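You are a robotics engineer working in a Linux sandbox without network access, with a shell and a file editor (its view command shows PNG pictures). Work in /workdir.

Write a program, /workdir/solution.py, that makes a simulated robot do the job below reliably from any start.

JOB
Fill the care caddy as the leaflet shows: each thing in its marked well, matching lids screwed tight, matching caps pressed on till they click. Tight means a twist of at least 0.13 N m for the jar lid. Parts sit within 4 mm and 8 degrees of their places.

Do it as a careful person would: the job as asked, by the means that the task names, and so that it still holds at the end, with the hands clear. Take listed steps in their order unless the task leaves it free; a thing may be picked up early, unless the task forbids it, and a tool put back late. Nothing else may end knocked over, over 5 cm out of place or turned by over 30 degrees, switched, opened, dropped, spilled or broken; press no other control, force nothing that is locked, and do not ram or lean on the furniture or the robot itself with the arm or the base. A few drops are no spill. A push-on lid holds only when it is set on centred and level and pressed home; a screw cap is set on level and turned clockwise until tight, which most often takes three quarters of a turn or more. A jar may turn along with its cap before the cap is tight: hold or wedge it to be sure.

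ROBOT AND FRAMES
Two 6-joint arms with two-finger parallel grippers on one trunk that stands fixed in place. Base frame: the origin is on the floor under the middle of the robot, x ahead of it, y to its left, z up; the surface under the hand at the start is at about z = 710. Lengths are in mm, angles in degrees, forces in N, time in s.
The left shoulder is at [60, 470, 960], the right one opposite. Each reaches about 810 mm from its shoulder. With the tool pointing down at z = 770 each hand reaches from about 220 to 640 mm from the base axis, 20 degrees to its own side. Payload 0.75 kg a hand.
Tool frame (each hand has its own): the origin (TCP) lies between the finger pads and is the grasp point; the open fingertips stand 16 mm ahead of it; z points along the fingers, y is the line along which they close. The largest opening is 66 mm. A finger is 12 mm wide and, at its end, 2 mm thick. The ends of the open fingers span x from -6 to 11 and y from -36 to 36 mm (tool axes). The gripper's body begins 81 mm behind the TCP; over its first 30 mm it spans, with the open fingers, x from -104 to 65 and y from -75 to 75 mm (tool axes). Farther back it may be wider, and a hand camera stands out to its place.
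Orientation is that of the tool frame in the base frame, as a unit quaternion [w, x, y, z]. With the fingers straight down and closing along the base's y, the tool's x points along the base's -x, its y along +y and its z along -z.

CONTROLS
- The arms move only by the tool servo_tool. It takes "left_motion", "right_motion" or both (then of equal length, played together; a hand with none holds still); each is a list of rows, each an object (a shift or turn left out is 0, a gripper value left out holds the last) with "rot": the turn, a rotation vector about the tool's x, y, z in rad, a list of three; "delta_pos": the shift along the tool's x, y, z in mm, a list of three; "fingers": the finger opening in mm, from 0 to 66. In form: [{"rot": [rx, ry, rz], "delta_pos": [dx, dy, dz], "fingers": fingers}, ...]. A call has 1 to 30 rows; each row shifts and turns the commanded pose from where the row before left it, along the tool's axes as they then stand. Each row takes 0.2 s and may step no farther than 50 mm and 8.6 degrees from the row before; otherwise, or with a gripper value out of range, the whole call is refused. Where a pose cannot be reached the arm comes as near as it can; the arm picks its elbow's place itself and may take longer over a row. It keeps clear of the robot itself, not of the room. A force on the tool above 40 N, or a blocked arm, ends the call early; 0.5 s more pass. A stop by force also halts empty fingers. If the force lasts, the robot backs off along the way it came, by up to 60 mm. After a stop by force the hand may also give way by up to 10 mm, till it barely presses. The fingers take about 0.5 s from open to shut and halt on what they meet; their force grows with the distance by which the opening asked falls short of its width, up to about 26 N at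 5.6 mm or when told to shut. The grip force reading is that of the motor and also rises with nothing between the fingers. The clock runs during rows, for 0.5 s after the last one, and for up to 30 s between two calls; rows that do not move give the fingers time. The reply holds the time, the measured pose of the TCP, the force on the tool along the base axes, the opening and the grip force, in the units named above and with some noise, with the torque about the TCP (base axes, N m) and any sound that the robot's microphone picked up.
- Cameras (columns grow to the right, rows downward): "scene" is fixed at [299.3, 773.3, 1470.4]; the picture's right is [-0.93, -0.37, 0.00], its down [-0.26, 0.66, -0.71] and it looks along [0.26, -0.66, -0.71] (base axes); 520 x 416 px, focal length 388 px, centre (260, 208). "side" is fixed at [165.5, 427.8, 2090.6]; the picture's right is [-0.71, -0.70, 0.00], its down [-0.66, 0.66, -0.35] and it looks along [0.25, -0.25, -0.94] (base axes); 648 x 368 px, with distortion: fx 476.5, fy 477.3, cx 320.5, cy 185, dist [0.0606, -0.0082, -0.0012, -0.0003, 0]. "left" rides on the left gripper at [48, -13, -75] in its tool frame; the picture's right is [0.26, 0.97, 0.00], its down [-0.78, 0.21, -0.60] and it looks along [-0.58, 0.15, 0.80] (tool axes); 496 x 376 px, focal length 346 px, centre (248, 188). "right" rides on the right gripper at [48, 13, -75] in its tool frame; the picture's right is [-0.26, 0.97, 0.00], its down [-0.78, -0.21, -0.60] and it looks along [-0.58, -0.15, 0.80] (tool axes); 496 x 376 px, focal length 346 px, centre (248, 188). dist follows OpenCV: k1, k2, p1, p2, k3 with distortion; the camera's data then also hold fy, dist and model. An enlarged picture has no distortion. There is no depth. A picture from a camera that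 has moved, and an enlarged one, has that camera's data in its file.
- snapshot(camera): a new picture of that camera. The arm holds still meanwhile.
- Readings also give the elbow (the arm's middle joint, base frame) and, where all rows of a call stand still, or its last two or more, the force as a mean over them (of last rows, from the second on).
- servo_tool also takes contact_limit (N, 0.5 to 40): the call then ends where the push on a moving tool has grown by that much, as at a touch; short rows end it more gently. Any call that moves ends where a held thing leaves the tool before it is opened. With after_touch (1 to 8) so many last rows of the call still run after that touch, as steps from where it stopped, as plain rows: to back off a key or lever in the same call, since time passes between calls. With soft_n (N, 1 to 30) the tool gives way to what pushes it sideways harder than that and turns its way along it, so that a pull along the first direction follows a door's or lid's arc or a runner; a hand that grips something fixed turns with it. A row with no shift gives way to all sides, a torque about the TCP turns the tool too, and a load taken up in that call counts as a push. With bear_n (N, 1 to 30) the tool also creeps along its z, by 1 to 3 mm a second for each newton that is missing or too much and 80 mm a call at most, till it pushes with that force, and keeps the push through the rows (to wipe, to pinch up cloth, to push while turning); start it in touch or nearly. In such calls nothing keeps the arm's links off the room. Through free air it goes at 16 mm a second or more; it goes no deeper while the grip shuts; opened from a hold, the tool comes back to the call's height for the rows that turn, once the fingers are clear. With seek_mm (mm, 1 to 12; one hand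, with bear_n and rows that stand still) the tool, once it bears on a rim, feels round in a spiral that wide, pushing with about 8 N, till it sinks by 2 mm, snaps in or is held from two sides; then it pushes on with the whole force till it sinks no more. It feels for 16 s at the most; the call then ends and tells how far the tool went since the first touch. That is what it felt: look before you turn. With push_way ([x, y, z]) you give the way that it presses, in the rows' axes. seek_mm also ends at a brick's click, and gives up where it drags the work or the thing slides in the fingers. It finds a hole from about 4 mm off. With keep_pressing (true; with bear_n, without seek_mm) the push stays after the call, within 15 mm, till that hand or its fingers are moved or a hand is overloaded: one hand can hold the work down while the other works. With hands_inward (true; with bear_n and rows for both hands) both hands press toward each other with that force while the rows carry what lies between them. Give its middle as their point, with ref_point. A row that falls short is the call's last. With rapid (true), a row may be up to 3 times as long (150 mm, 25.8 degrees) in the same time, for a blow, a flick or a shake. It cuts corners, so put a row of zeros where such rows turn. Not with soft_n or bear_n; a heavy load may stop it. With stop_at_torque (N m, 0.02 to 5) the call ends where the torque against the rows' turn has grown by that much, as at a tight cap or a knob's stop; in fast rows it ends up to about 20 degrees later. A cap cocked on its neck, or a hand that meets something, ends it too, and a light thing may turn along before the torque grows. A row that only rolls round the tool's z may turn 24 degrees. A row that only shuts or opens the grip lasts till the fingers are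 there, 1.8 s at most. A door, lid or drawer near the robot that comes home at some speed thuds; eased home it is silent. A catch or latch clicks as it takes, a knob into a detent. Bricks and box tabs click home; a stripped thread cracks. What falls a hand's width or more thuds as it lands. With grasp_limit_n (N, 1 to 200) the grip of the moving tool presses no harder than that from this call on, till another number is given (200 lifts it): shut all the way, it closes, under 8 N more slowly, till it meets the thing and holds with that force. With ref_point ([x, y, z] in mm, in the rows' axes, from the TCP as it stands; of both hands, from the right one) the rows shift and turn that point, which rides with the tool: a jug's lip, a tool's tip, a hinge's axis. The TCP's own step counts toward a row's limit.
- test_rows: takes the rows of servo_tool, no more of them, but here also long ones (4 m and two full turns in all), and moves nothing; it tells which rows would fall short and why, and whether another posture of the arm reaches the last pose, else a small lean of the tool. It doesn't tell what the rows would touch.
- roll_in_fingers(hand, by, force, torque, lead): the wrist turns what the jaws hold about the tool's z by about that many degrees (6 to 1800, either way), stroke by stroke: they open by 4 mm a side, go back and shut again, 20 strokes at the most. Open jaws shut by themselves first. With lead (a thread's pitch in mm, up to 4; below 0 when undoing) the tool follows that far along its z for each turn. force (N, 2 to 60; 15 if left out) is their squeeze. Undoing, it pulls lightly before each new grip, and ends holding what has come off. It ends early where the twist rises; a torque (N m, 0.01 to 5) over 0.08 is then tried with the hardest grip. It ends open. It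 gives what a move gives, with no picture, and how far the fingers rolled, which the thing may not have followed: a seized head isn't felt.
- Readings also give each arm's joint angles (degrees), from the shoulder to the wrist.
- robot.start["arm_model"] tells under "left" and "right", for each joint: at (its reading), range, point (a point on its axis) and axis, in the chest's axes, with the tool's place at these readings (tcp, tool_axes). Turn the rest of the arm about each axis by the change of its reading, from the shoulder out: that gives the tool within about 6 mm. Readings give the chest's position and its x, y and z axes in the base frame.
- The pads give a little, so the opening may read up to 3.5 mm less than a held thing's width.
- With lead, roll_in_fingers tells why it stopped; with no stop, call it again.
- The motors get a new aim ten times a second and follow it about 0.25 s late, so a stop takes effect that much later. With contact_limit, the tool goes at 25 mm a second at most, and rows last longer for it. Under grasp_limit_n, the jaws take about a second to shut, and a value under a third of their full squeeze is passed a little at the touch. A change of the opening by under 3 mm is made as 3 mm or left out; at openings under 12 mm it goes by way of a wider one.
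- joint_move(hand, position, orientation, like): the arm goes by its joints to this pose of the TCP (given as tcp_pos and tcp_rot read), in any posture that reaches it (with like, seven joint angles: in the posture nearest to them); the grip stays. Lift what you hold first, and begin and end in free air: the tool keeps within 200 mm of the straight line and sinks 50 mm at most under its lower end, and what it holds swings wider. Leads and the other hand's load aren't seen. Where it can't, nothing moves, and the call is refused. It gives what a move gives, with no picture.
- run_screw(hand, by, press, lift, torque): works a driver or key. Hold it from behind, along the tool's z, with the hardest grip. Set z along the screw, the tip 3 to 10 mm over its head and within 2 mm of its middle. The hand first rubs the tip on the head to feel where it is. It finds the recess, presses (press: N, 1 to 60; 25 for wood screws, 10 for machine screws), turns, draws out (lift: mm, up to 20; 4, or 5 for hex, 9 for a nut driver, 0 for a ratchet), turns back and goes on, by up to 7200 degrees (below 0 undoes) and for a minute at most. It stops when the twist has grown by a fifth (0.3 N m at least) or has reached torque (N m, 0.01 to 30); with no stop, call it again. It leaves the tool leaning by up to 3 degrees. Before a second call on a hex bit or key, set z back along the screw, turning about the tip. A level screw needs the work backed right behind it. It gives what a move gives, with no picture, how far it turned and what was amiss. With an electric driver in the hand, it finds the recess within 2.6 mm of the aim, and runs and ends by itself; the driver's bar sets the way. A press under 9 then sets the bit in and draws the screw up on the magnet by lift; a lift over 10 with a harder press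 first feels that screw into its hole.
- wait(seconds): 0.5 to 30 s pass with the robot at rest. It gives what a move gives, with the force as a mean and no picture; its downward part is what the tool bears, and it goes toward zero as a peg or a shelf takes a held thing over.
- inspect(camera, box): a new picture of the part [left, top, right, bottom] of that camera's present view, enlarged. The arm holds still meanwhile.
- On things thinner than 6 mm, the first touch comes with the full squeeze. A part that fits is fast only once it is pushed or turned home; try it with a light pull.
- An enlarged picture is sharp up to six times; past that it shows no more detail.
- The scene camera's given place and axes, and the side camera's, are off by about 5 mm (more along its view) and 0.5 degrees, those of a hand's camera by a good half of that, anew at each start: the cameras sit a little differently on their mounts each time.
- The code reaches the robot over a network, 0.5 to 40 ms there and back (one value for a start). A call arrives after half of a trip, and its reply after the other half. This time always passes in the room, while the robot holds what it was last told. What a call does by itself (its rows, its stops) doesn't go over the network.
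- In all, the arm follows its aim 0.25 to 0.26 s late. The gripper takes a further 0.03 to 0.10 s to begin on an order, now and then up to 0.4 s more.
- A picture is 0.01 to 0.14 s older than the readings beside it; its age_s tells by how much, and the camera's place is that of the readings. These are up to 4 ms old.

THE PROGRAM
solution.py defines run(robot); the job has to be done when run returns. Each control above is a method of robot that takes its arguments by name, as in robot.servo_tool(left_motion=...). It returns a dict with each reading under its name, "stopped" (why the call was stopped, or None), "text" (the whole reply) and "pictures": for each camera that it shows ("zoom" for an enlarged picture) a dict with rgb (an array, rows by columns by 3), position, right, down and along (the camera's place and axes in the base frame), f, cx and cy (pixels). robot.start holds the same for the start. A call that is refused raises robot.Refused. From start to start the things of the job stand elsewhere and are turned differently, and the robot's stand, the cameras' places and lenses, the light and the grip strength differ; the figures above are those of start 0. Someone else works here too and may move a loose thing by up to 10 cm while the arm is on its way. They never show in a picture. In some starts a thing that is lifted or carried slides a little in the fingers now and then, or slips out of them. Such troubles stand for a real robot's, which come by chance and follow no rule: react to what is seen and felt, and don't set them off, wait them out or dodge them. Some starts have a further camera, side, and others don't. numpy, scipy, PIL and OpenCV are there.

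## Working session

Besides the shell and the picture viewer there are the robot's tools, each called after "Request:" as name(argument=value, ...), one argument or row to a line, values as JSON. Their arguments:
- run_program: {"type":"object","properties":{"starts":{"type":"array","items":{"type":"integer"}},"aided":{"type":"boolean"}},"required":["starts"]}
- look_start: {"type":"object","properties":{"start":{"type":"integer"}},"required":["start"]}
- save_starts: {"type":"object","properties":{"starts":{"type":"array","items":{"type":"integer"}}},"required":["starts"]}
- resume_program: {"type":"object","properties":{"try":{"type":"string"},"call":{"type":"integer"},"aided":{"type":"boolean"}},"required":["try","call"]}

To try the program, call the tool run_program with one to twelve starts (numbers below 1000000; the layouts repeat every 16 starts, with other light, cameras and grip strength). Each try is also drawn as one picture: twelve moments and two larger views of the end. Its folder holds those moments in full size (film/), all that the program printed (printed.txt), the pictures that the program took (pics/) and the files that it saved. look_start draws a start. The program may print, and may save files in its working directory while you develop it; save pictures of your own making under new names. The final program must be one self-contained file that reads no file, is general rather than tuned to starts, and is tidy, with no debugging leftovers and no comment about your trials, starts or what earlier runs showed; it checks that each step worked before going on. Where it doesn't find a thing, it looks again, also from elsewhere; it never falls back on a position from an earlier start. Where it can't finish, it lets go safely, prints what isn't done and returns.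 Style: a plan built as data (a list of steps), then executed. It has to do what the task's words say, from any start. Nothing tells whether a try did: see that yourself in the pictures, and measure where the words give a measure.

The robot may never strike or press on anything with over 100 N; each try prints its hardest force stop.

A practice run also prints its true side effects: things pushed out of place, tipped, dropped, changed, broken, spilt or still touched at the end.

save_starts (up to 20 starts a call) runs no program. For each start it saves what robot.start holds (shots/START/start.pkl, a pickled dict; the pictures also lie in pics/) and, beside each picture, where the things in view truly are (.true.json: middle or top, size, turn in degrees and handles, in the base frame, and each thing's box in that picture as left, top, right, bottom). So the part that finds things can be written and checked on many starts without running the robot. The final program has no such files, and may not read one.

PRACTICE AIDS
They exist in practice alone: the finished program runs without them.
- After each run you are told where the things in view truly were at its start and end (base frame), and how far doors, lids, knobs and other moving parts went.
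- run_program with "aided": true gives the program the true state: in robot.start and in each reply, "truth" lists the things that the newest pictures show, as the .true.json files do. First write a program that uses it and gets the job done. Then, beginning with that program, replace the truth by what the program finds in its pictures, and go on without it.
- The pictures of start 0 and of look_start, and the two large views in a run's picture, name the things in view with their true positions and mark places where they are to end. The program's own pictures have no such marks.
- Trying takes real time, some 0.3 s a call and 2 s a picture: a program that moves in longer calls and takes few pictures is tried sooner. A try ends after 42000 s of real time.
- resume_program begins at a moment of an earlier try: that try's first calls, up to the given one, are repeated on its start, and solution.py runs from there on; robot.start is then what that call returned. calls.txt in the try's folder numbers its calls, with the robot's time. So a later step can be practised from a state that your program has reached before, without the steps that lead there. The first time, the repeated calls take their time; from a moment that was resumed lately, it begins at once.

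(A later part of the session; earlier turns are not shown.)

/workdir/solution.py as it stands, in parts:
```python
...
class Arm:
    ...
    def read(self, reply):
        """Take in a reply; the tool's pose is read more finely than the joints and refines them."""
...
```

```bash
cd /workdir && cat src/7_looking.py src/8_job.py
```

```text
# ---------------------------------------------------------------- moving about and looking

SEARCH_ORDER = [name for word in ("bottle", "jar", "lid", "cap", "red", "blue", "medium", "soft", "eraser", "white",
                                  "stiff", "black") for name in PARTS if word in name.split()]   # plainest first
SURVEY_ROWS = {"left": (0, 150, 300, 450, 600), "right": (-50, -200, -350, -480)}


class Scout:
    """Takes the hands safely from place to place and finds things with their cameras."""

    def __init__(self, robot):
        self.robot = robot
        self.arms = [Arm(robot, "left"), Arm(robot, "right")]
        self.calibration = Calibration(self.arms)
        self.world = World(self.calibration)
        self.caddy_lost = True

    def travel(self, arm, goal, fingers=None):
        """Go to these joint readings by the lowest way that keeps clear of everything."""
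        if self.world.mat is None:
            return arm.go(np.linspace(arm.q, goal, 9)[1:], 35, fingers=fingers)
        relief = Relief(self.world, [arm.load])
        points = hand_points(max(arm.width, fingers or 0))
        if arm.load:
            points = np.r_[points, apply(arm.grip, arm.load.shape.corners)]
        best = (-1, None)
        for height, back in product((0, 780, 810, 840, 870, 900, 940), (0, 48)):
            ends = [arm.raised(q, max(height - arm.tool_at(q)[2, 3], 0), back) for q in (arm.q, goal)]
            across = np.linspace(*ends, 3 + int(np.abs(ends[1] - ends[0]).max() / 1.5))
            margin = relief.clearance(np.array([arm.tool_at(q) for q in across]), points, 14).min()
            if margin > best[0]:
                best = (margin, [*np.linspace(arm.q, ends[0], 4)[1:], *across[1:], *np.linspace(ends[1], goal, 4)[1:]])
            if margin == Relief.MARGINS[-1]:
                break
        log('travel', arm.side, height, back, best[0])  #dbg
        arm.go(best[1], 26 if arm.load else 35, fingers=fingers)

    def park(self, arm):
        goal = arm.solve(pose([230, -480 * arm.sign, 990], pointing(0)))
        if np.abs(goal - arm.q).max() > 5:
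            self.travel(arm, goal, None if arm.load else OPEN)

    def take_turn(self, arm):
        """The other arm makes room for this one."""
        self.park(self.arms[1 - self.arms.index(arm)])

    def look(self, arm):
        arm.rest()
        view = View(self.robot.snapshot(camera=arm.side)["pictures"][arm.side], arm)
        if arm.load:
            arm.load.T = view.tool @ arm.grip
        return view

    def look_from(self, arm, q):
        self.take_turn(arm)
        self.travel(arm, q, OPEN)
        return self.look(arm)

    @staticmethod
    def viewpoints(arm, point, distances, leans, swings):
        """Joint readings, well above the table, at which the camera has the point in its free view."""
        for distance, lean, swing in product(distances, leans, swings):
            R = pointing(heading(point - arm.shoulder) + swing, lean)
            T = pose(point - R @ apply(arm.mount, distance * unit([0, -0.17, 1])), R)
            q = arm.solve(T, 5)
            if T[2, 3] > 860 and T[0, 3] < 570 and q is not None and q[2] > 30:
                yield q

    # At the start

    def find_caddy(self):
        """Search for the caddy from above, with a hand that is free."""
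        best = (0, None, None)
        free = [arm for arm in self.arms if not arm.load]
        for arm, y in product(free, (50, -70, 170)):
            q = next(self.viewpoints(arm, [500, y, CADDY_TOP], [350], range(-20, 50, 5), [0]), None)
            if q is not None:
                view = self.look_from(arm, q)
                score, T = self.calibration.top.search(view, pose([510, y, CADDY_TOP]), 160, range(0, 360, 6))
                best = max(best, (score, T, view), key=lambda found: found[0])
            if best[0] > 200 or (best[0] > 100 and y == 170):
                break
        if best[0] < 60:
            raise Trouble("the caddy was not found")
        self.calibration.restart(best[1])
        self.world.track_caddy(best[2])
        self.caddy_lost = False

    def calibrate(self, arm):
        """Look at the caddy from the places that tell most about this arm's errors."""
        calibration, views = self.calibration, []
        for k in range(12):
            spots, distances = ([0], (350, 410)) if len(views) < 2 else ((-80, 80), (200, 270, 340))
            options = [q for u in spots for q in self.viewpoints(
                arm, apply(calibration.caddy, [u, 0, 0]), distances, range(-25, 41, 10), range(-60, 61, 20) if k else [0])]
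            worth = [calibration.worth(arm, q) if k else arm.tool_at(q)[2, 3] for q in options]
            view = self.look_from(arm, options[np.argsort(worth)[len(views) - k - 1]])
            if self.world.track_caddy(view):
                views.append(view)
            if len(views) == 8:
                break
        if len(views) < 5:
            raise Trouble(f"the {arm.side} arm could not be calibrated")
        calibration.balance(views[1])
        return views

    def survey(self, arm):
        """Pictures of this arm's side of the table."""
        views = []
        for row, y in enumerate(SURVEY_ROWS[arm.side]):
            for x in (280, 440, 590)[::1 if row % 2 else -1]:
                q = next(self.viewpoints(arm, [x, y, MAT], (370, 340), range(-25, 30, 5), (0, 20, -20)), None)
                if q is not None:
                    views.append(self.look_from(arm, q))
                    self.world.track_caddy(views[-1])
        return views

    def take_stock(self):
        for arm in self.arms:
            self.park(arm)
        self.find_caddy()
        views, wide = [], []
        for arm in self.arms:
            views += self.calibrate(arm)
            wide += self.survey(arm)
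        for view in views + wide:
            view.place()
        self.world.find_mat(wide)
        for name in SEARCH_ORDER:
            self.find(self.world.things[name], views + wide, (450, 70), (260, 620), 0.1)

    # Finding parts

    def find(self, thing, views, around, radius, least, anywhere=False):
        """Search the views for the part, lying in any way; returns whether it was found."""
        best = (least, None)
        for on_caddy, (rank, way) in product((False, True)[:1 + anywhere], enumerate(thing.shape.rests())):
            score, T = self.world.search(thing, views, around, radius, way, on_caddy)
            best = max(best, (score - 0.02 * rank, T), key=lambda found: found[0])
            if best[0] > 0.3 and not anywhere:
                break
        thing.T = best[1]
        log('find', thing.name, round(best[0], 2), None if thing.T is None else thing.middle, None if thing.T is None else thing.T[2, :3])  #dbg
        if thing.T is not None and anywhere: draw(self, thing, thing.T, self.world.best_views(views, thing.middle, 1)[0], 'found')  #dbg
        return thing.T is not None

    def look_for(self, thing):
        """Look anew for a part that is lost: first around its last place, then everywhere."""
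        place, views = np.r_[thing.near[:2], MAT], []
        arm = min(self.arms, key=lambda arm: norm(place - arm.shoulder))
        for swing in (-25, 25, 0):
            q = next(self.viewpoints(arm, place, (400, 360, 320), range(-15, 45, 5), (swing, swing / 2, 0)), None)
            if q is not None:
                views.append(self.look_from(arm, q))
                self.watch_caddy(views[-1])
                if len(views) > 1 and self.find(thing, views, place, 140, 0.22, True):
                    return
        for arm in self.arms:
            views += self.survey(arm)
        if not self.find(thing, views, (450, 70), (260, 620), 0.12, True):
            raise Trouble("it is nowhere to be seen")

    def watch_caddy(self, view):
        if self.world.track_caddy(view) is False:
            self.caddy_lost = True
# ---------------------------------------------------------------- handling the parts

TRIES_OFF = [(0, 0, 0), (0, 0, 0), (1.8, 0, 0), (-1.8, 0, 0), (0, 1.8, 0), (0, -1.8, 0)]   # aims at a well, in turn
THREAD_PITCH, THREAD_RISE, TIGHT = 4.0, 7.0, 0.2   # a loose lid stands that much higher; twist in N m


class Job(Scout):
    """The steps of the work, and the handling that they share."""

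    # Taking and moving

    def approach(self, thing):
        """Bring a hand before the part, till what it sees there bears out the grasp; returns the hop."""
        for _ in range(5):
            if self.caddy_lost:
                self.find_caddy()
            if thing.T is None:
                self.look_for(thing)
            hop = Planner(self.world, self.arms, thing).next_hop()
            if hop is None:
                raise Trouble("no hand can take it there")
            arm, before = hop.arm, thing.T
            log('hop', thing.name, arm.side, 'lean', lean_of(before @ hop.spin @ hop.grasp.tool), 'open', hop.opening, None if hop.stop is None else hop.stop[:3, 3])  #dbg
            self.take_turn(arm)
            self.travel(arm, arm.reach(before @ hop.spin @ hop.grasp.tool @ LOOK), hop.opening)
            if self.still_there(thing, self.look(arm)):
                change = step_between(before @ hop.spin @ hop.grasp.tool, thing.T @ hop.spin @ hop.grasp.tool)
                if norm(change[:3]) < 5 and math.degrees(norm(change[3:])) < 6:
                    return hop
        raise Trouble("it was never where it had been seen")

    def still_there(self, thing, view):
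        """Refit a resting part to a close view, or else count it as lost."""
        self.watch_caddy(view)
        score, T = self.world.refit(thing, view)
        T = min(T @ thing.shape.spins, key=lambda like: norm((like - thing.T)[:3, :3].ravel()))
        log('check', thing.name, score, self.world.score(thing, T, [view]) * 0 + np.array(self.world.last), (T - thing.T)[:3, 3], np.degrees(rot_vector(T[:3, :3] @ thing.T[:3, :3].T)))  #dbg
        draw(self, thing, T, view, 'check')  #dbg
        if score < 0.16:
            thing.lose()
            return False
        thing.T = T
        return True

    def close_on(self, arm, tool, width, opening):
        """From before a grasp, go in and shut the fingers on something of that width."""
        arm.slide([tool @ BACK, tool @ pose(-14 * UP)])
        for back in (9, 5, 2, 0):
            aim = tool @ pose(-back * UP)
            arm.steer(aim, PAD, arm.miss(aim, PAD)[2])
            if arm.force[2] > 12:
                break
        log('at grasp', arm.miss(tool, PAD), arm.force[2])  #dbg
        if norm(arm.miss(tool, PAD)) > 5.5:
            self.let_go(arm, opening)
            raise Trouble("something is in the fingers' way")
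        arm.set_fingers(0)
        arm.rest()
        log('closed', arm.width, width, arm.squeeze, arm.miss(tool, PAD))  #dbg
        if not -4.5 < arm.width - width < 2:
            self.let_go(arm, opening)
            raise Trouble("the fingers missed it")

    def pick(self, thing):
        """Take the part up; returns the arm that holds it."""
        hop = self.approach(thing)
        arm, T = hop.arm, thing.T @ hop.spin
        self.close_on(arm, T @ hop.grasp.tool, hop.grasp.width, hop.opening)
        grip, planned = inverse(arm.tool) @ T, inverse(hop.grasp.tool)
        grip[1, 3] = planned[1, 3]   # the fingers centre it
        arm.load, arm.grip, arm.hop = thing, grip, hop
        self.check_grip(arm)
        self.lift(arm, 40)
        return arm

    def check_grip(self, arm):
        """Look at how the part sits in the hand; returns the view."""
        view = self.look(arm)
        if arm.width < arm.hop.grasp.width - 8:
            raise Trouble("it has slipped out")
        score, grip = self.world.fit_held(arm.load, arm.grip, view)
        log('grip', score, 'foot', (grip - arm.grip)[:3, 3], 'turn', np.degrees(rot_vector(grip[:3, :3] @ arm.grip[:3, :3].T)), 'w', arm.width)  #dbg
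        draw(self, arm.load, view.tool @ grip, view, 'grip')  #dbg
        arm.grip, arm.load.T = grip, view.tool @ grip
        return view

    @staticmethod
    def lift(arm, height):
        arm.go([arm.raised(arm.q, rise) for rise in np.linspace(0, height, 5)[1:]], 12)

    def let_go(self, arm, opening):
        arm.ease()
        if arm.load:
            arm.load.T, arm.load = arm.tool @ arm.grip, None
        arm.set_fingers(opening)
        arm.forget_lag()
        arm.slide([arm.tool @ BACK, arm.tool @ LOOK])

    def carry(self, arm, give_up=False):
        """Bring the held part over its goal or, if the grasp does not serve for that, over a free spot.

        Returns the pose in which it is to be set down, and whether that is its goal.
        """
        thing, (_, grasp, _, _, stop) = arm.load, arm.hop
        for _ in range(4):
            if self.caddy_lost:
                self.find_caddy()
            planner = Planner(self.world, self.arms, thing)
            slip = step_between(grasp.tool, inverse(arm.grip))
            if norm(slip[:3]) > 3.5 or math.degrees(norm(slip[3:])) > 4:
                grasp = grasp._replace(tool=inverse(arm.grip))
            if give_up or np.isinf(planner.aimed(arm, grasp, stop)[0]):
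                stop = planner.best_stop(arm, grasp)
            spin = planner.aimed(arm, grasp, stop)[1]
            if thing.shape is LID and stop is None:
                spin = next((pose(R=rot_z(-angle)) for angle in planner.stroke(arm, grasp)), spin)
            aim = (self.world.goal(thing) if stop is None else stop) @ spin
            self.take_turn(arm)
            self.travel(arm, arm.reach(shifted(aim @ grasp.tool, 45 * UP)))
            grip = arm.grip
            self.calibration.loosen(0.4, 0.1)
            self.watch_caddy(self.check_grip(arm))
            slip = step_between(grip, arm.grip)
            if not self.caddy_lost and norm(slip[:3]) < 4 and math.degrees(norm(slip[3:])) < 4:
                return (self.world.goal(thing) if stop is None else stop) @ spin, stop is None
        raise Trouble("it keeps shifting in the fingers")

    def set_down(self, arm, T):
        thing, tool, foot = arm.load, T @ inverse(arm.grip), apply(arm.grip, arm.load.shape.middle)
        arm.slide([shifted(tool, 14 * UP)])
        arm.sink(tool, foot, -10, 2.5)
        trace('set down', arm, T)  #dbg
        self.let_go(arm, arm.hop.grasp.width + 14)
        thing.T = shifted(T, (thing.middle - apply(T, thing.shape.middle)) * [1, 1, 0])
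        self.still_there(thing, self.look(arm))

    def bring(self, thing):
        """Take the part over its goal, by way of free spots where need be; returns the arm and the goal."""
        for _ in range(7):
            arm = next((arm for arm in self.arms if arm.load is thing), None) or self.pick(thing)
            T, arrived = self.carry(arm)
            if arrived:
                return arm, T
            self.set_down(arm, T)
        raise Trouble("it did not get there")

    def lower(self, arm, T, rim, home):
        """Lower the held part past a rim at that height over pose T, till it rests no higher than home."""
        for offset in TRIES_OFF:
            tool, foot = shifted(T, offset) @ inverse(arm.grip), arm.grip[:3, 3]
            arm.slide([shifted(tool, (rim + 14) * UP)])
            for push in (3.5, 3.0):
                if arm.sink(tool, foot, -8, push) and arm.miss(tool, foot)[2] > home:
                    arm.steer(tool, foot, 0)
                if arm.miss(tool, foot)[2] <= home:
                    trace('lowered', arm, T)  #dbg
                    return
            trace('stuck', arm, T)  #dbg
            spin = inverse(self.world.goal(arm.load)) @ T
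            arm.ease()
            arm.slide([shifted(tool, (rim + 22) * UP)])
            self.calibration.loosen(1.5, 0.4)
            self.watch_caddy(self.check_grip(arm))
            T = self.world.goal(arm.load) @ spin
            if self.caddy_lost or angle_between((arm.tool @ arm.grip)[:3, 2], UP) > 6:
                break
        raise Trouble("it does not go in")

    def release(self, arm, thing):
        """Let the part go at its goal and see that it sits there."""
        self.let_go(arm, arm.width + 9)
        self.calibration.loosen(1.5, 0.4)
        thing.T = self.world.goal(thing)
        view = self.look(arm)
        self.watch_caddy(view)
        if not self.in_place(thing, [view]):
            thing.lose()
            raise Trouble("it does not sit in its place")

    def in_place(self, thing, views):
        goal = self.world.goal(thing)
        rise = THREAD_RISE / 2 * (thing.shape is LID and not thing.done)
        T = shifted(goal, rise * UP)
        T = self.world.fit(thing, T, views, firmness(T, [2, 2, 1.5 + rise], [2, 2, 2]))
        score = self.world.score(thing, T, views)
        log('in place', thing.name, score, self.world.last, (T - goal)[:3, 3], angle_between(T[:3, 2], UP))  #dbg
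        draw(self, thing, T, views[0], 'place')  #dbg
        thing.T = goal
        return score > 0.12 and norm((T - goal)[:3, 3]) < 4 + 2 * rise + 3 * (thing.shape is CAP)

    def push_home(self, arm, thing, limit):
        """Press on the top of a part at its goal with the fingertips; returns how far over its goal it ends."""
        tips = np.array([(x, 0, 16) for x in (-1.5, 9)])
        R = arm.tool[:3, :3]
        tip = tips[np.argmin(tips @ R[2])]
        tool = pose(apply(self.world.goal(thing), thing.shape.height * UP) - R @ tip, R)
        self.travel(arm, arm.reach(shifted(tool, 30 * UP)), 8)
        arm.slide([shifted(tool, 16 * UP)])
        arm.sink(tool, tip, -8)
        arm.press(tool, tip, -7, limit)
        height = arm.miss(tool, tip)[2]
        log('pushed', thing.name, height, arm.force, arm.clicked)  #dbg
        arm.ease()
        self.lift(arm, 40)
        return height

    # The kinds of step

    def seat(self, thing):
        """Put a part into its well."""
        arm, T = self.bring(thing)
        self.lower(arm, T, WELL_DEPTH, WELL_DEPTH / 2)
        short = (arm.tool @ arm.grip - T)[2, 3] > 3
        self.release(arm, thing)
        arm.clicked = False
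        if short and self.push_home(arm, thing, 10) > 4:
            raise Trouble("it is stuck in its well")

    def screw_on(self, lid):
        """Set a lid on its jar and turn it, stroke by stroke, till it twice resists."""
        if not lid.set_on:
            arm, T = self.bring(lid)
            self.lower(arm, T, THREAD_RISE + 3, THREAD_RISE + 2)
            angles = Planner(self.world, self.arms, lid).stroke(arm, arm.hop.grasp)
            self.turn(arm, lid, max(np.ptp(angles), 30) if len(angles) else 30, 3)
            self.release(arm, lid)
            lid.set_on = True
        turned, resisted = 0, False
        while turned < 1000:
            arm, grasp, angles = Planner(self.world, self.arms, lid).best_stroke()
            log('stroke', arm.side, lean_of(grasp.tool), np.ptp(angles))  #dbg
            grasp = pose(2 * UP, rot_z(-angles[0])) @ grasp.tool
            self.take_turn(arm)
            self.travel(arm, arm.reach(self.world.goal(lid) @ grasp @ LOOK), 50)
            self.watch_caddy(self.look(arm))
            if self.caddy_lost:
                self.find_caddy()
                continue
            self.close_on(arm, self.world.goal(lid) @ grasp, 38, 50)
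            angle, stiff = self.turn(arm, lid, np.ptp(angles), 0)
            self.release(arm, lid)
            if stiff and resisted and angle < 45:
                return
            turned, resisted = turned + angle, stiff
        lid.set_on = False
        raise Trouble("its thread does not take")

    def turn(self, arm, lid, angle, lower):
        """Turn the gripped lid clockwise along its thread; returns how far it went and whether it resisted."""
        start = arm.tool
        axis = (start @ arm.grip if arm.load else self.world.goal(lid))[:3, 3]
        tools = [pose(axis - (lower + THREAD_PITCH * part / 360) * UP, rot_z(-part)) @ pose(-axis) @ start
                 for part in np.arange(5, angle + 1, 5)]
        route = list(takewhile(lambda q: q is not None, (arm.solve(tool, -2) for tool in tools)))
        arm.follow(arm.paced(route, 8), free=False, stop_at_torque=TIGHT)
        went = (20 - heading((arm.tool[:3, :3] @ start[:3, :3].T)[:, 0])) % 360 - 20
        log('turned', went, 'of', angle, arm.stopped, 'M', arm.moment, 'F', arm.force, 'off', apply(arm.tool @ inverse(start), axis) - axis, arm.width)  #dbg
        return went, bool(arm.stopped)

    def press_on(self, cap):
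        """Set a cap on its bottle and press it till it clicks."""
        arm, T = self.bring(cap)
        arm.clicked = False
        self.lower(arm, T, 20, 4.5)
        arm.press(T @ inverse(arm.grip), arm.grip[:3, 3], -3, 16)
        self.release(arm, cap)
        if not arm.clicked:
            self.push_home(arm, cap, 33)
        if not arm.clicked:
            raise Trouble("it did not click")

    # The whole

    def recover(self):
        """After trouble: note what has been dropped, and get the hands out of the clutter."""
        for arm in self.arms:
            arm.rest()
            if arm.load and arm.width < arm.hop.grasp.width - 8:
                arm.load.T = arm.tool @ arm.grip
                arm.load.lose()
                arm.load = None
            if arm.tool[2, 3] < 850:
                arm.ease()
                if not arm.load and arm.squeeze > 5:
                    arm.set_fingers(arm.width + 10)
                self.lift(arm, 50)

    def attempt(self, step):
        thing = self.world.things[step.part]
        if thing.host and not self.world.things[thing.host].done:
            return
        for _ in range(5):
            try:
                save(self, step.part)  #dbg
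                step.action(self, thing)
                thing.done = True
                return
            except Trouble as trouble:
                print(f"{step.part}: {trouble}")
                log('TROUBLE', step.part, trouble)  #dbg
                self.recover()
        for arm in self.arms:
            if arm.load:
                self.set_down(arm, self.carry(arm, give_up=True)[0])

    def work(self, plan):
        for step in plan:
            if not self.world.things[step.part].done:
                self.attempt(step)
        for arm in self.arms:
            self.park(arm)


Step = namedtuple("Step", "action part")
PLAN = [
    *(Step(Job.seat, f"{colour} jar") for colour in ("purple", "teal", "yellow")),
    *(Step(Job.screw_on, f"{colour} lid") for colour in ("purple", "teal", "yellow")),
    *(Step(Job.seat, f"{kind} brush") for kind in ("soft", "medium", "stiff")),
    Step(Job.seat, "suede eraser"),
    *(Step(Job.seat, f"{colour} dauber") for colour in ("white", "black", "red", "blue")),
    *(Step(Job.seat, f"{kind} bottle") for kind in ("cleaner", "protector", "freshener")),
    *(Step(Job.press_on, f"{colour} cap") for colour in ("green", "orange", "pink")),
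]
```

```bash
cd /workdir && cat dev/hooks.py dev/e9.py dev/build.py dev/t17.py dev/t22.py dev/off.py; ls runs shots; nproc; free -m
```

```text
import pickle, time, os
np.set_printoptions(precision=2, suppress=True, linewidth=200, legacy='1.25')
class Spy:
    """counts calls, keeps the last truth"""
    def __init__(s, robot, n=0): s.r=robot; s.start=robot.start; s.Refused=robot.Refused; s.n=n; s.truth=None; s.t=0
    def __getattr__(s, name):
        def call(**kw):
            rep=getattr(s.r,name)(**kw); s.n+=1
            s.t=rep.get('time_s',s.t)
            if rep.get('truth'): s.truth=rep['truth']
            if rep.get('stopped'): log('STOPPED',name,rep['stopped'])
            for l in rep['text'].splitlines():
                if l.startswith('heard'): log('SOUND',l,rep.get('heard'))
            return rep
        return call
SPY=None
def log(*a):
    with open('log.txt','a') as f: print(f'[{SPY.n if SPY else 0} {SPY.t if SPY else 0:.0f}]',*[round(float(x),2) if isinstance(x,(float,np.floating)) else np.array(x) if isinstance(x,tuple) else x for x in a],file=f)
def trace(tag,arm,target,*a):
    T=arm.tool@arm.grip
    log('  ',tag,'off',(T-target)[:3,3],'rot',np.degrees(rot_vector(T[:3,:3]@target[:3,:3].T)),'F',arm.force,'M',arm.moment,'lag',arm.lag,'w',arm.width,*a)
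def draw(job,thing,T,view,tag):
    if SPY is None: return
    _,_,px,_=job.world.outline(thing,T,view); im=np.ascontiguousarray(view.rgb[...,::-1]).copy()
    for p in px: cv2.circle(im,np.int32(np.round(p)),0,(0,255,255),-1)
    cv2.putText(im,f'{SPY.n} {thing.name} {tag}',(4,14),0,.5,(255,255,255))
    os.makedirs('d',exist_ok=True); cv2.imwrite(f'd/{SPY.n:04d}_{tag}.jpg',im,[1,90])
    pickle.dump(dict(name=thing.name,T=T,tag=tag,side=view.arm.side,q=view.q,width=view.width,rgb=view.rgb,f=view.f,centre=view.centre,state=job.calibration.state,
        given=view.arm.given_mount,cast=view.arm.cast,things={k:t.T for k,t in job.world.things.items()},mat=job.world.mat,truth=SPY.truth,grip=view.arm.grip),open(f'd/{SPY.n:04d}_{tag}.pkl','wb'))
def save(job,tag=''):
    c=job.calibration
    pickle.dump(dict(state=c.state,P=c.P,mat=job.world.mat,things={k:(t.T,t.done) for k,t in job.world.things.items()},
        arms=[(a.cast,a.lag,a.given_mount,a.load and a.load.name,a.grip,a.reply) for a in job.arms]),open(f'state{SPY.n}.pkl','wb'))
    log('SAVE',SPY.n,tag)
def begin(robot,resume=None):
    """resume=(try,call)"""
    global SPY
    SPY=Spy(robot,resume[1] if resume else 0)
    if not resume: return Job(SPY)
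    d=pickle.load(open(f'/workdir/runs/{resume[0]}/state{resume[1]}.pkl','rb'))
    SPY.start=pickle.load(open('/workdir/shots/0/start.pkl','rb')); job=Job(SPY)
    job.caddy_lost=False;job.calibration.state=d['state'];job.calibration.P=d['P'];job.world.mat=d['mat']
    for k,(T,done) in d['things'].items(): job.world.things[k].T=T;job.world.things[k].done=done
    for a,(cast,lag,mount,load,grip,reply) in zip(job.arms,d['arms']):
        a.cast,a.lag,a.given_mount,a.load,a.grip=cast,lag,mount,load and job.world.things[load],grip
        a.read(robot.start if a.side+'_tcp_pos' in robot.start else reply)
    return job
def run(robot):
    job=begin(robot,RESUME)
    if not RESUME: job.take_stock()
    job.work(PLAN)
    print('undone',[k for k,t in job.world.things.items() if not t.done])
import glob,sys,shutil
s='\n\n'.join(open(f).read().rstrip('\n')+'\n' for f in sorted(glob.glob('/workdir/src/*.py')))
h=open('/workdir/dev/hooks.py').read()
open('/workdir/dev/sol.py','w').write(s+'\n\n'+h)
if sys.argv[1:]==['final']: open('/workdir/solution.py','w').write(''.join(l for l in s.splitlines(True) if not l.rstrip().endswith('#dbg')))
elif sys.argv[1:]: open('/workdir/solution.py','w').write(s+'\n\n'+h+'\n\n'+(f'RESUME=({sys.argv[2]!r},{sys.argv[3]})' if sys.argv[2:] else 'RESUME=None')+'\n'+open(sys.argv[1]).read())
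print(len(s.splitlines()),'lines')
from off import *
for n in map(int,sys.argv[1:]):
    r,arms,cal,views=load(n);w=World(cal);F,w.mat=pickle.load(open(f'found{n}.pkl','rb'))
    for k,T in F.items(): w.things[k].T=T
    out=[];t0=time.time();hops=0
    for name,t in w.things.items():
        goal=w.goal(t);d=[];tot=0
        for i in range(6):
            p=Planner(w,arms,t);h=p.next_hop()
            if h is None: d.append('NONE');t.T=goal;break
            c,spin=p.aimed(h.arm,h.grasp,h.stop);hops+=1;T=(goal if h.stop is None else h.stop)@spin;S=t.T@h.spin
            if i==0: tot=p.total
            d.append(f"{h.arm.side[0]}{lean_of(S@h.grasp.tool):.0f}"+('' if abs(lean_of(S@h.grasp.tool)-lean_of(T@h.grasp.tool))<3 else f">{lean_of(T@h.grasp.tool):.0f}")+('' if h.opening-h.grasp.width>15 else f'g{(h.opening-h.grasp.width)/2:.0f}'))
            t.T=T
            if h.stop is None: break
        if t.shape is LID:
            try: a,g,an=p.best_stroke();d.append(f'({np.ptp(np.r_[p.stroke(h.arm,h.grasp),[] if len(p.stroke(h.arm,h.grasp)) else [0]]) if h else 0:.0f} {a.side[0]}{lean_of(g.tool):.0f}:{np.ptp(an)})')
            except Trouble: d.append('NOSTROKE')
        out.append(f"{name[:2]}{name.split()[-1][0]}:{','.join(d)}"+(f'[{tot:.0f}]' if tot>6*len(d)+2 else ''))
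    print(n,hops,f'{time.time()-t0:.0f}s',' '.join(out))
from off import *
ims=[]
for n,name in ((1,'purple jar'),(7,'protector bottle'),(9,'pink cap'),(13,'medium brush'),(13,'stiff brush'),(13,'white dauber'),(14,'purple jar')):
    r,arms,cal,views=load(n);w=World(cal);F,w.mat=pickle.load(open(f'found{n}.pkl','rb'))
    for k,T in F.items(): w.things[k].T=T
    for k,t in w.things.items():
        if k==name: break
        t.T=w.goal(t)
    p=Planner(w,arms,t);pick=p.table(t.T,(10,6,3.5))[0];place=p.placing
    class NoRelief:
        def clearance(s,poses,points): return np.full(poses.shape[:-2],11)
    rel=p.relief;p.relief=NoRelief();pick0=p.table(t.T,(10,6,3.5))[0];place0=p.table(w.goal(t),(3.5,))[0]
    def L(c): 
        N=len(p.grasps);return {a:sorted({round(float(lean_of(p.grasps[k%N].tool))) for k in np.flatnonzero(np.isfinite(c)) if k//N==i}) for i,a in enumerate('lr')}
    sh=lambda d:{a:(v[0],v[-1]) if v else None for a,v in d.items()}
    print(n,name,t.middle,'tilt',round(angle_between(t.T[:3,2],UP)),'goal',w.goal(t)[:3,3],'pick',sh(L(pick)),'free',sh(L(pick0)),'place',sh(L(place)),'free',sh(L(place0)))
    H=rel.maps[0].astype(float);im=cv2.applyColorMap(np.uint8(np.clip((H-8)*1.8,0,255)),cv2.COLORMAP_TURBO)
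    for P,c in ((t.middle,(255,255,255)),(w.goal(t)[:3,3],(0,0,0))): cv2.circle(im,np.int32(P[:2]-rel.CORNER),15,c,3)
    im=im[300:1400,150:800].transpose(1,0,2)[::-1,::-1];ims.append(np.ascontiguousarray(im))
mont(ims,3,'/workdir/v/m.png',.5)
import sys,pickle,time,json,glob,os
sys.path.insert(0,'/workdir/dev')
from sol import *
from mont import mont
np.set_printoptions(precision=2, suppress=True, linewidth=170)
class Fake:
    def __init__(s,start): s.start=start
def load(n):
    run=f'011_start{n}' if n<8 else f'012_start{n}'
    start,log,state=pickle.load(open(f'/workdir/runs/{run}/log.pkl','rb'))
    r=Fake(start);arms=[Arm(r,'left'),Arm(r,'right')];views=[];cal=Calibration(arms);cal.state=state
    for side,q,w,pic,tag in log:
        a=arms[side=='right'];a.q=q;a.width=w;views.append(View(pic,a));views[-1].tag=tag
    for a in arms: cal.balance([v for v in views if v.arm is a and v.tag=='cal'][1])
    return r,arms,cal,views
def truth(n):
    out={}
    for f in sorted(glob.glob(f'/workdir/shots/{n}/pics/*.true.json')):
        for t in json.load(open(f))['things']:
            out[(t['name'],tuple(t.get('centre',t.get('top'))))]=t
    return list(out.values())
runs:
002_start11
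003_start13
004_start0
005_start0
005_start8
006_start0
007_start0
008_start0
009_start0
009_start21
009_start42
010_start1
010_start20
011_start0
011_start1
011_start2
011_start3
011_start4
011_start5
011_start6
011_start7
012_start10
012_start11
012_start12
012_start13
012_start14
012_start15
012_start8
012_start9
013_start0
014_start0
015_start0
016_start0
017_start0
017_start1
017_start2
018_start0

shots:
0
1
10
11
12
13
14
15
2
3
4
5
6
7
8
9
2
               total        used        free      shared  buff/cache   available
Mem:            3984         221        3851          13          70        3763
Swap:              0           0           0
```

```bash
cd /workdir && python3 dev/build.py dev/e9.py && python3 -c "import ast;ast.parse(open('solution.py').read())"
```

```text
1840 lines
```

Request:
run_program(
  starts=[0,2,3,5],
)

```text
start 0: the program ran to its end; ended at 1738 s after 1452 calls; force stops 0; side effects: none; picture: runs/019_start0/film.png
truly, at the start (base frame, mm): care caddy middle [514.0, 50.0, 730.0], turned -90.0 degrees; cleaner bottle middle [594.0, 350.0, 763.0], turned -90.0 degrees; protector bottle middle [620.0, 262.0, 763.0], turned -124.0 degrees; freshener bottle middle [532.0, 365.0, 763.0], turned -152.0 degrees; paint dauber middle [600.0, -275.0, 755.0], turned -90.0 degrees; paint dauber middle [607.0, -181.0, 755.0], turned -156.0 degrees; paint dauber middle [600.0, -330.0, 755.0], turned -90.0 degrees; paint dauber middle [509.0, -378.0, 749.0], turned -8.0 degrees; soft sneaker brush middle [437.0, 252.0, 736.0], turned -3.0 degrees; medium sneaker brush middle [298.0, 307.0, 730.0], turned 123.0 degrees; stiff sneaker brush middle [393.0, 456.0, 736.0], turned -81.0 degrees; cream jar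 middle [538.0, -250.0, 738.0], turned -90.0 degrees; cream jar middle [538.0, -325.0, 738.0], turned -90.0 degrees; cream jar middle [270.0, -138.0, 732.0], turned -57.0 degrees; suede eraser middle [349.0, -260.0, 733.0], turned -147.0 degrees; spray cap middle [526.0, 441.0, 729.0], turned -143.0 degrees
truly, at the end (base frame, mm): care caddy middle [517.0, 53.0, 730.0], turned -91.0 degrees; cleaner bottle middle [589.0, 180.0, 771.0], turned -113.0 degrees; protector bottle middle [589.0, 122.0, 771.0], turned -131.0 degrees; freshener bottle middle [587.0, 64.0, 771.0], turned 153.0 degrees; paint dauber middle [586.0, 14.0, 763.0], turned -23.0 degrees; paint dauber middle [586.0, -22.0, 763.0], turned -136.0 degrees; paint dauber middle [585.0, -58.0, 763.0], turned -59.0 degrees; paint dauber middle [584.0, -94.0, 763.0], turned 36.0 degrees; soft sneaker brush middle [529.0, 159.0, 745.0], turned -90.0 degrees; medium sneaker brush middle [526.0, 52.0, 744.0], turned -91.0 degrees; stiff sneaker brush middle [524.0, -56.0, 744.0], turned 89.0 degrees; cream jar middle [467.0, 176.0, 746.0], turned -3.0 degrees; cream jar middle [466.0, 102.0, 746.0], turned 86.0 degrees; cream jar middle [464.0, 28.0, 746.0], turned 178.0 degrees; suede eraser middle [463.0, -58.0, 743.0], turned -91.0 degrees; spray cap middle [589.0, 180.0, 811.0], turned -175.0 degrees
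white dauber: it does not go in
cleaner bottle: something is in the fingers' way
undone []

start 2: the program ran to its end; ended at 2072 s after 1384 calls; force stops 0; side effects: none; picture: runs/019_start2/film.png
truly, at the start (base frame, mm): care caddy middle [514.0, 0.0, 730.0], turned -90.0 degrees; cleaner bottle middle [594.0, 300.0, 763.0], turned -90.0 degrees; protector bottle middle [476.0, 297.0, 763.0], turned -121.0 degrees; freshener bottle middle [574.0, 352.0, 763.0], turned -172.0 degrees; paint dauber middle [600.0, -325.0, 755.0], turned -90.0 degrees; paint dauber middle [562.0, -215.0, 755.0], turned -179.0 degrees; paint dauber middle [600.0, -380.0, 755.0], turned -90.0 degrees; paint dauber middle [524.0, -247.0, 755.0], turned 20.0 degrees; soft sneaker brush middle [437.0, 230.0, 736.0], turned 0.0 degrees; medium sneaker brush middle [457.0, 419.0, 735.0], turned -27.0 degrees; stiff sneaker brush middle [319.0, 275.0, 730.0], turned -133.0 degrees; cream jar middle [538.0, -300.0, 738.0], turned -90.0 degrees; cream jar middle [508.0, -376.0, 738.0], turned -143.0 degrees; cream jar middle [355.0, -102.0, 736.0], turned -177.0 degrees; suede eraser middle [461.0, -270.0, 735.0], turned 180.0 degrees; spray cap middle [527.0, 370.0, 729.0], turned -90.0 degrees
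truly, at the end (base frame, mm): care caddy middle [517.0, 1.0, 730.0], turned -91.0 degrees; cleaner bottle middle [589.0, 128.0, 771.0], turned -73.0 degrees; protector bottle middle [588.0, 70.0, 771.0], turned 124.0 degrees; freshener bottle middle [588.0, 12.0, 771.0], turned 117.0 degrees; paint dauber middle [587.0, -37.0, 763.0], turned -37.0 degrees; paint dauber middle [586.0, -74.0, 763.0], turned -172.0 degrees; paint dauber middle [586.0, -110.0, 763.0], turned -53.0 degrees; paint dauber middle [586.0, -146.0, 763.0], turned 41.0 degrees; soft sneaker brush middle [529.0, 109.0, 744.0], turned -91.0 degrees; medium sneaker brush middle [527.0, 0.0, 744.0], turned -91.0 degrees; stiff sneaker brush middle [526.0, -106.0, 744.0], turned 89.0 degrees; cream jar middle [467.0, 123.0, 746.0], turned -90.0 degrees; cream jar middle [466.0, 50.0, 746.0], turned -2.0 degrees; cream jar middle [465.0, -24.0, 746.0], turned 88.0 degrees; suede eraser middle [464.0, -109.0, 743.0], turned -91.0 degrees; spray cap middle [589.0, 128.0, 811.0], turned -115.0 degrees
purple lid: it was never where it had been seen
purple lid: it was never where it had been seen
purple lid: it was never where it had been seen
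purple lid: it was never where it had been seen
purple lid: it was never where it had been seen
undone ['purple lid']

start 3: the program ran to its end; ended at 1610 s after 1244 calls; force stops 0; side effects: none; picture: runs/019_start3/film.png
truly, at the start (base frame, mm): care caddy middle [514.0, 50.0, 730.0], turned -90.0 degrees; cleaner bottle middle [617.0, 361.0, 763.0], turned -65.0 degrees; protector bottle middle [622.0, 291.0, 763.0], turned -83.0 degrees; freshener bottle middle [498.0, 535.0, 727.0], turned -176.0 degrees; paint dauber middle [617.0, -255.0, 755.0], turned 1.0 degrees; paint dauber middle [600.0, -165.0, 755.0], turned -90.0 degrees; paint dauber middle [600.0, -330.0, 755.0], turned -90.0 degrees; paint dauber middle [600.0, -220.0, 755.0], turned -90.0 degrees; soft sneaker brush middle [392.0, 276.0, 736.0], turned 65.0 degrees; medium sneaker brush middle [445.0, 491.0, 733.0], turned 89.0 degrees; stiff sneaker brush middle [411.0, 376.0, 736.0], turned 18.0 degrees; cream jar middle [538.0, -250.0, 738.0], turned -90.0 degrees; cream jar middle [507.0, -339.0, 738.0], turned -118.0 degrees; cream jar middle [354.0, -25.0, 737.0], turned -140.0 degrees; suede eraser middle [439.0, -422.0, 729.0], turned 94.0 degrees; spray cap middle [527.0, 420.0, 729.0], turned -90.0 degrees
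truly, at the end (base frame, mm): care caddy middle [515.0, 49.0, 730.0], turned -91.0 degrees; cleaner bottle middle [587.0, 176.0, 771.0], turned -80.0 degrees; protector bottle middle [586.0, 118.0, 771.0], turned -101.0 degrees; freshener bottle middle [586.0, 59.0, 771.0], turned 152.0 degrees; paint dauber middle [585.0, 10.0, 763.0], turned 6.0 degrees; paint dauber middle [584.0, -26.0, 763.0], turned -50.0 degrees; paint dauber middle [583.0, -62.0, 763.0], turned -64.0 degrees; paint dauber middle [583.0, -98.0, 763.0], turned -73.0 degrees; soft sneaker brush middle [526.0, 156.0, 744.0], turned 89.0 degrees; medium sneaker brush middle [525.0, 48.0, 744.0], turned -91.0 degrees; stiff sneaker brush middle [523.0, -60.0, 744.0], turned -91.0 degrees; cream jar middle [465.0, 172.0, 746.0], turned -3.0 degrees; cream jar middle [463.0, 98.0, 746.0], turned 0.0 degrees; cream jar middle [462.0, 24.0, 746.0], turned 178.0 degrees; suede eraser middle [462.0, -62.0, 743.0], turned 89.0 degrees; spray cap middle [587.0, 176.0, 811.0], turned -110.0 degrees
yellow lid: something is in the fingers' way
undone []

start 5: the program ran to its end; ended at 1614 s after 1216 calls; force stops 0; side effects: none; picture: runs/019_start5/film.png
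truly, at the start (base frame, mm): care caddy middle [514.0, 150.0, 730.0], turned -90.0 degrees; cleaner bottle middle [594.0, 450.0, 763.0], turned -90.0 degrees; protector bottle middle [609.0, 375.0, 763.0], turned 114.0 degrees; freshener bottle middle [594.0, 520.0, 763.0], turned -90.0 degrees; paint dauber middle [600.0, -175.0, 755.0], turned -90.0 degrees; paint dauber middle [609.0, -76.0, 755.0], turned -141.0 degrees; paint dauber middle [600.0, -230.0, 755.0], turned -90.0 degrees; paint dauber middle [600.0, -120.0, 755.0], turned -90.0 degrees; soft sneaker brush middle [421.0, 375.0, 736.0], turned 114.0 degrees; medium sneaker brush middle [397.0, 587.0, 733.0], turned 51.0 degrees; stiff sneaker brush middle [371.0, 463.0, 736.0], turned 152.0 degrees; cream jar middle [538.0, -150.0, 738.0], turned -90.0 degrees; cream jar middle [538.0, -225.0, 738.0], turned -90.0 degrees; cream jar middle [538.0, -75.0, 738.0], turned -90.0 degrees; suede eraser middle [395.0, -192.0, 735.0], turned 29.0 degrees; spray cap middle [527.0, 545.0, 729.0], turned -22.0 degrees
truly, at the end (base frame, mm): care caddy middle [516.0, 149.0, 730.0], turned -90.0 degrees; cleaner bottle middle [588.0, 276.0, 771.0], turned -110.0 degrees; protector bottle middle [587.0, 218.0, 771.0], turned 106.0 degrees; freshener bottle middle [587.0, 160.0, 771.0], turned -149.0 degrees; paint dauber middle [586.0, 111.0, 763.0], turned -9.0 degrees; paint dauber middle [586.0, 75.0, 763.0], turned -129.0 degrees; paint dauber middle [586.0, 39.0, 763.0], turned -8.0 degrees; paint dauber middle [586.0, 3.0, 763.0], turned -65.0 degrees; soft sneaker brush middle [527.0, 257.0, 744.0], turned 90.0 degrees; medium sneaker brush middle [526.0, 149.0, 744.0], turned -90.0 degrees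; stiff sneaker brush middle [525.0, 40.0, 744.0], turned -90.0 degrees; cream jar middle [465.0, 272.0, 746.0], turned -2.0 degrees; cream jar middle [465.0, 198.0, 746.0], turned -1.0 degrees; cream jar middle [464.0, 123.0, 746.0], turned -2.0 degrees; suede eraser middle [465.0, 38.0, 743.0], turned -90.0 degrees; spray cap middle [588.0, 276.0, 811.0], turned -51.0 degrees
undone []
```

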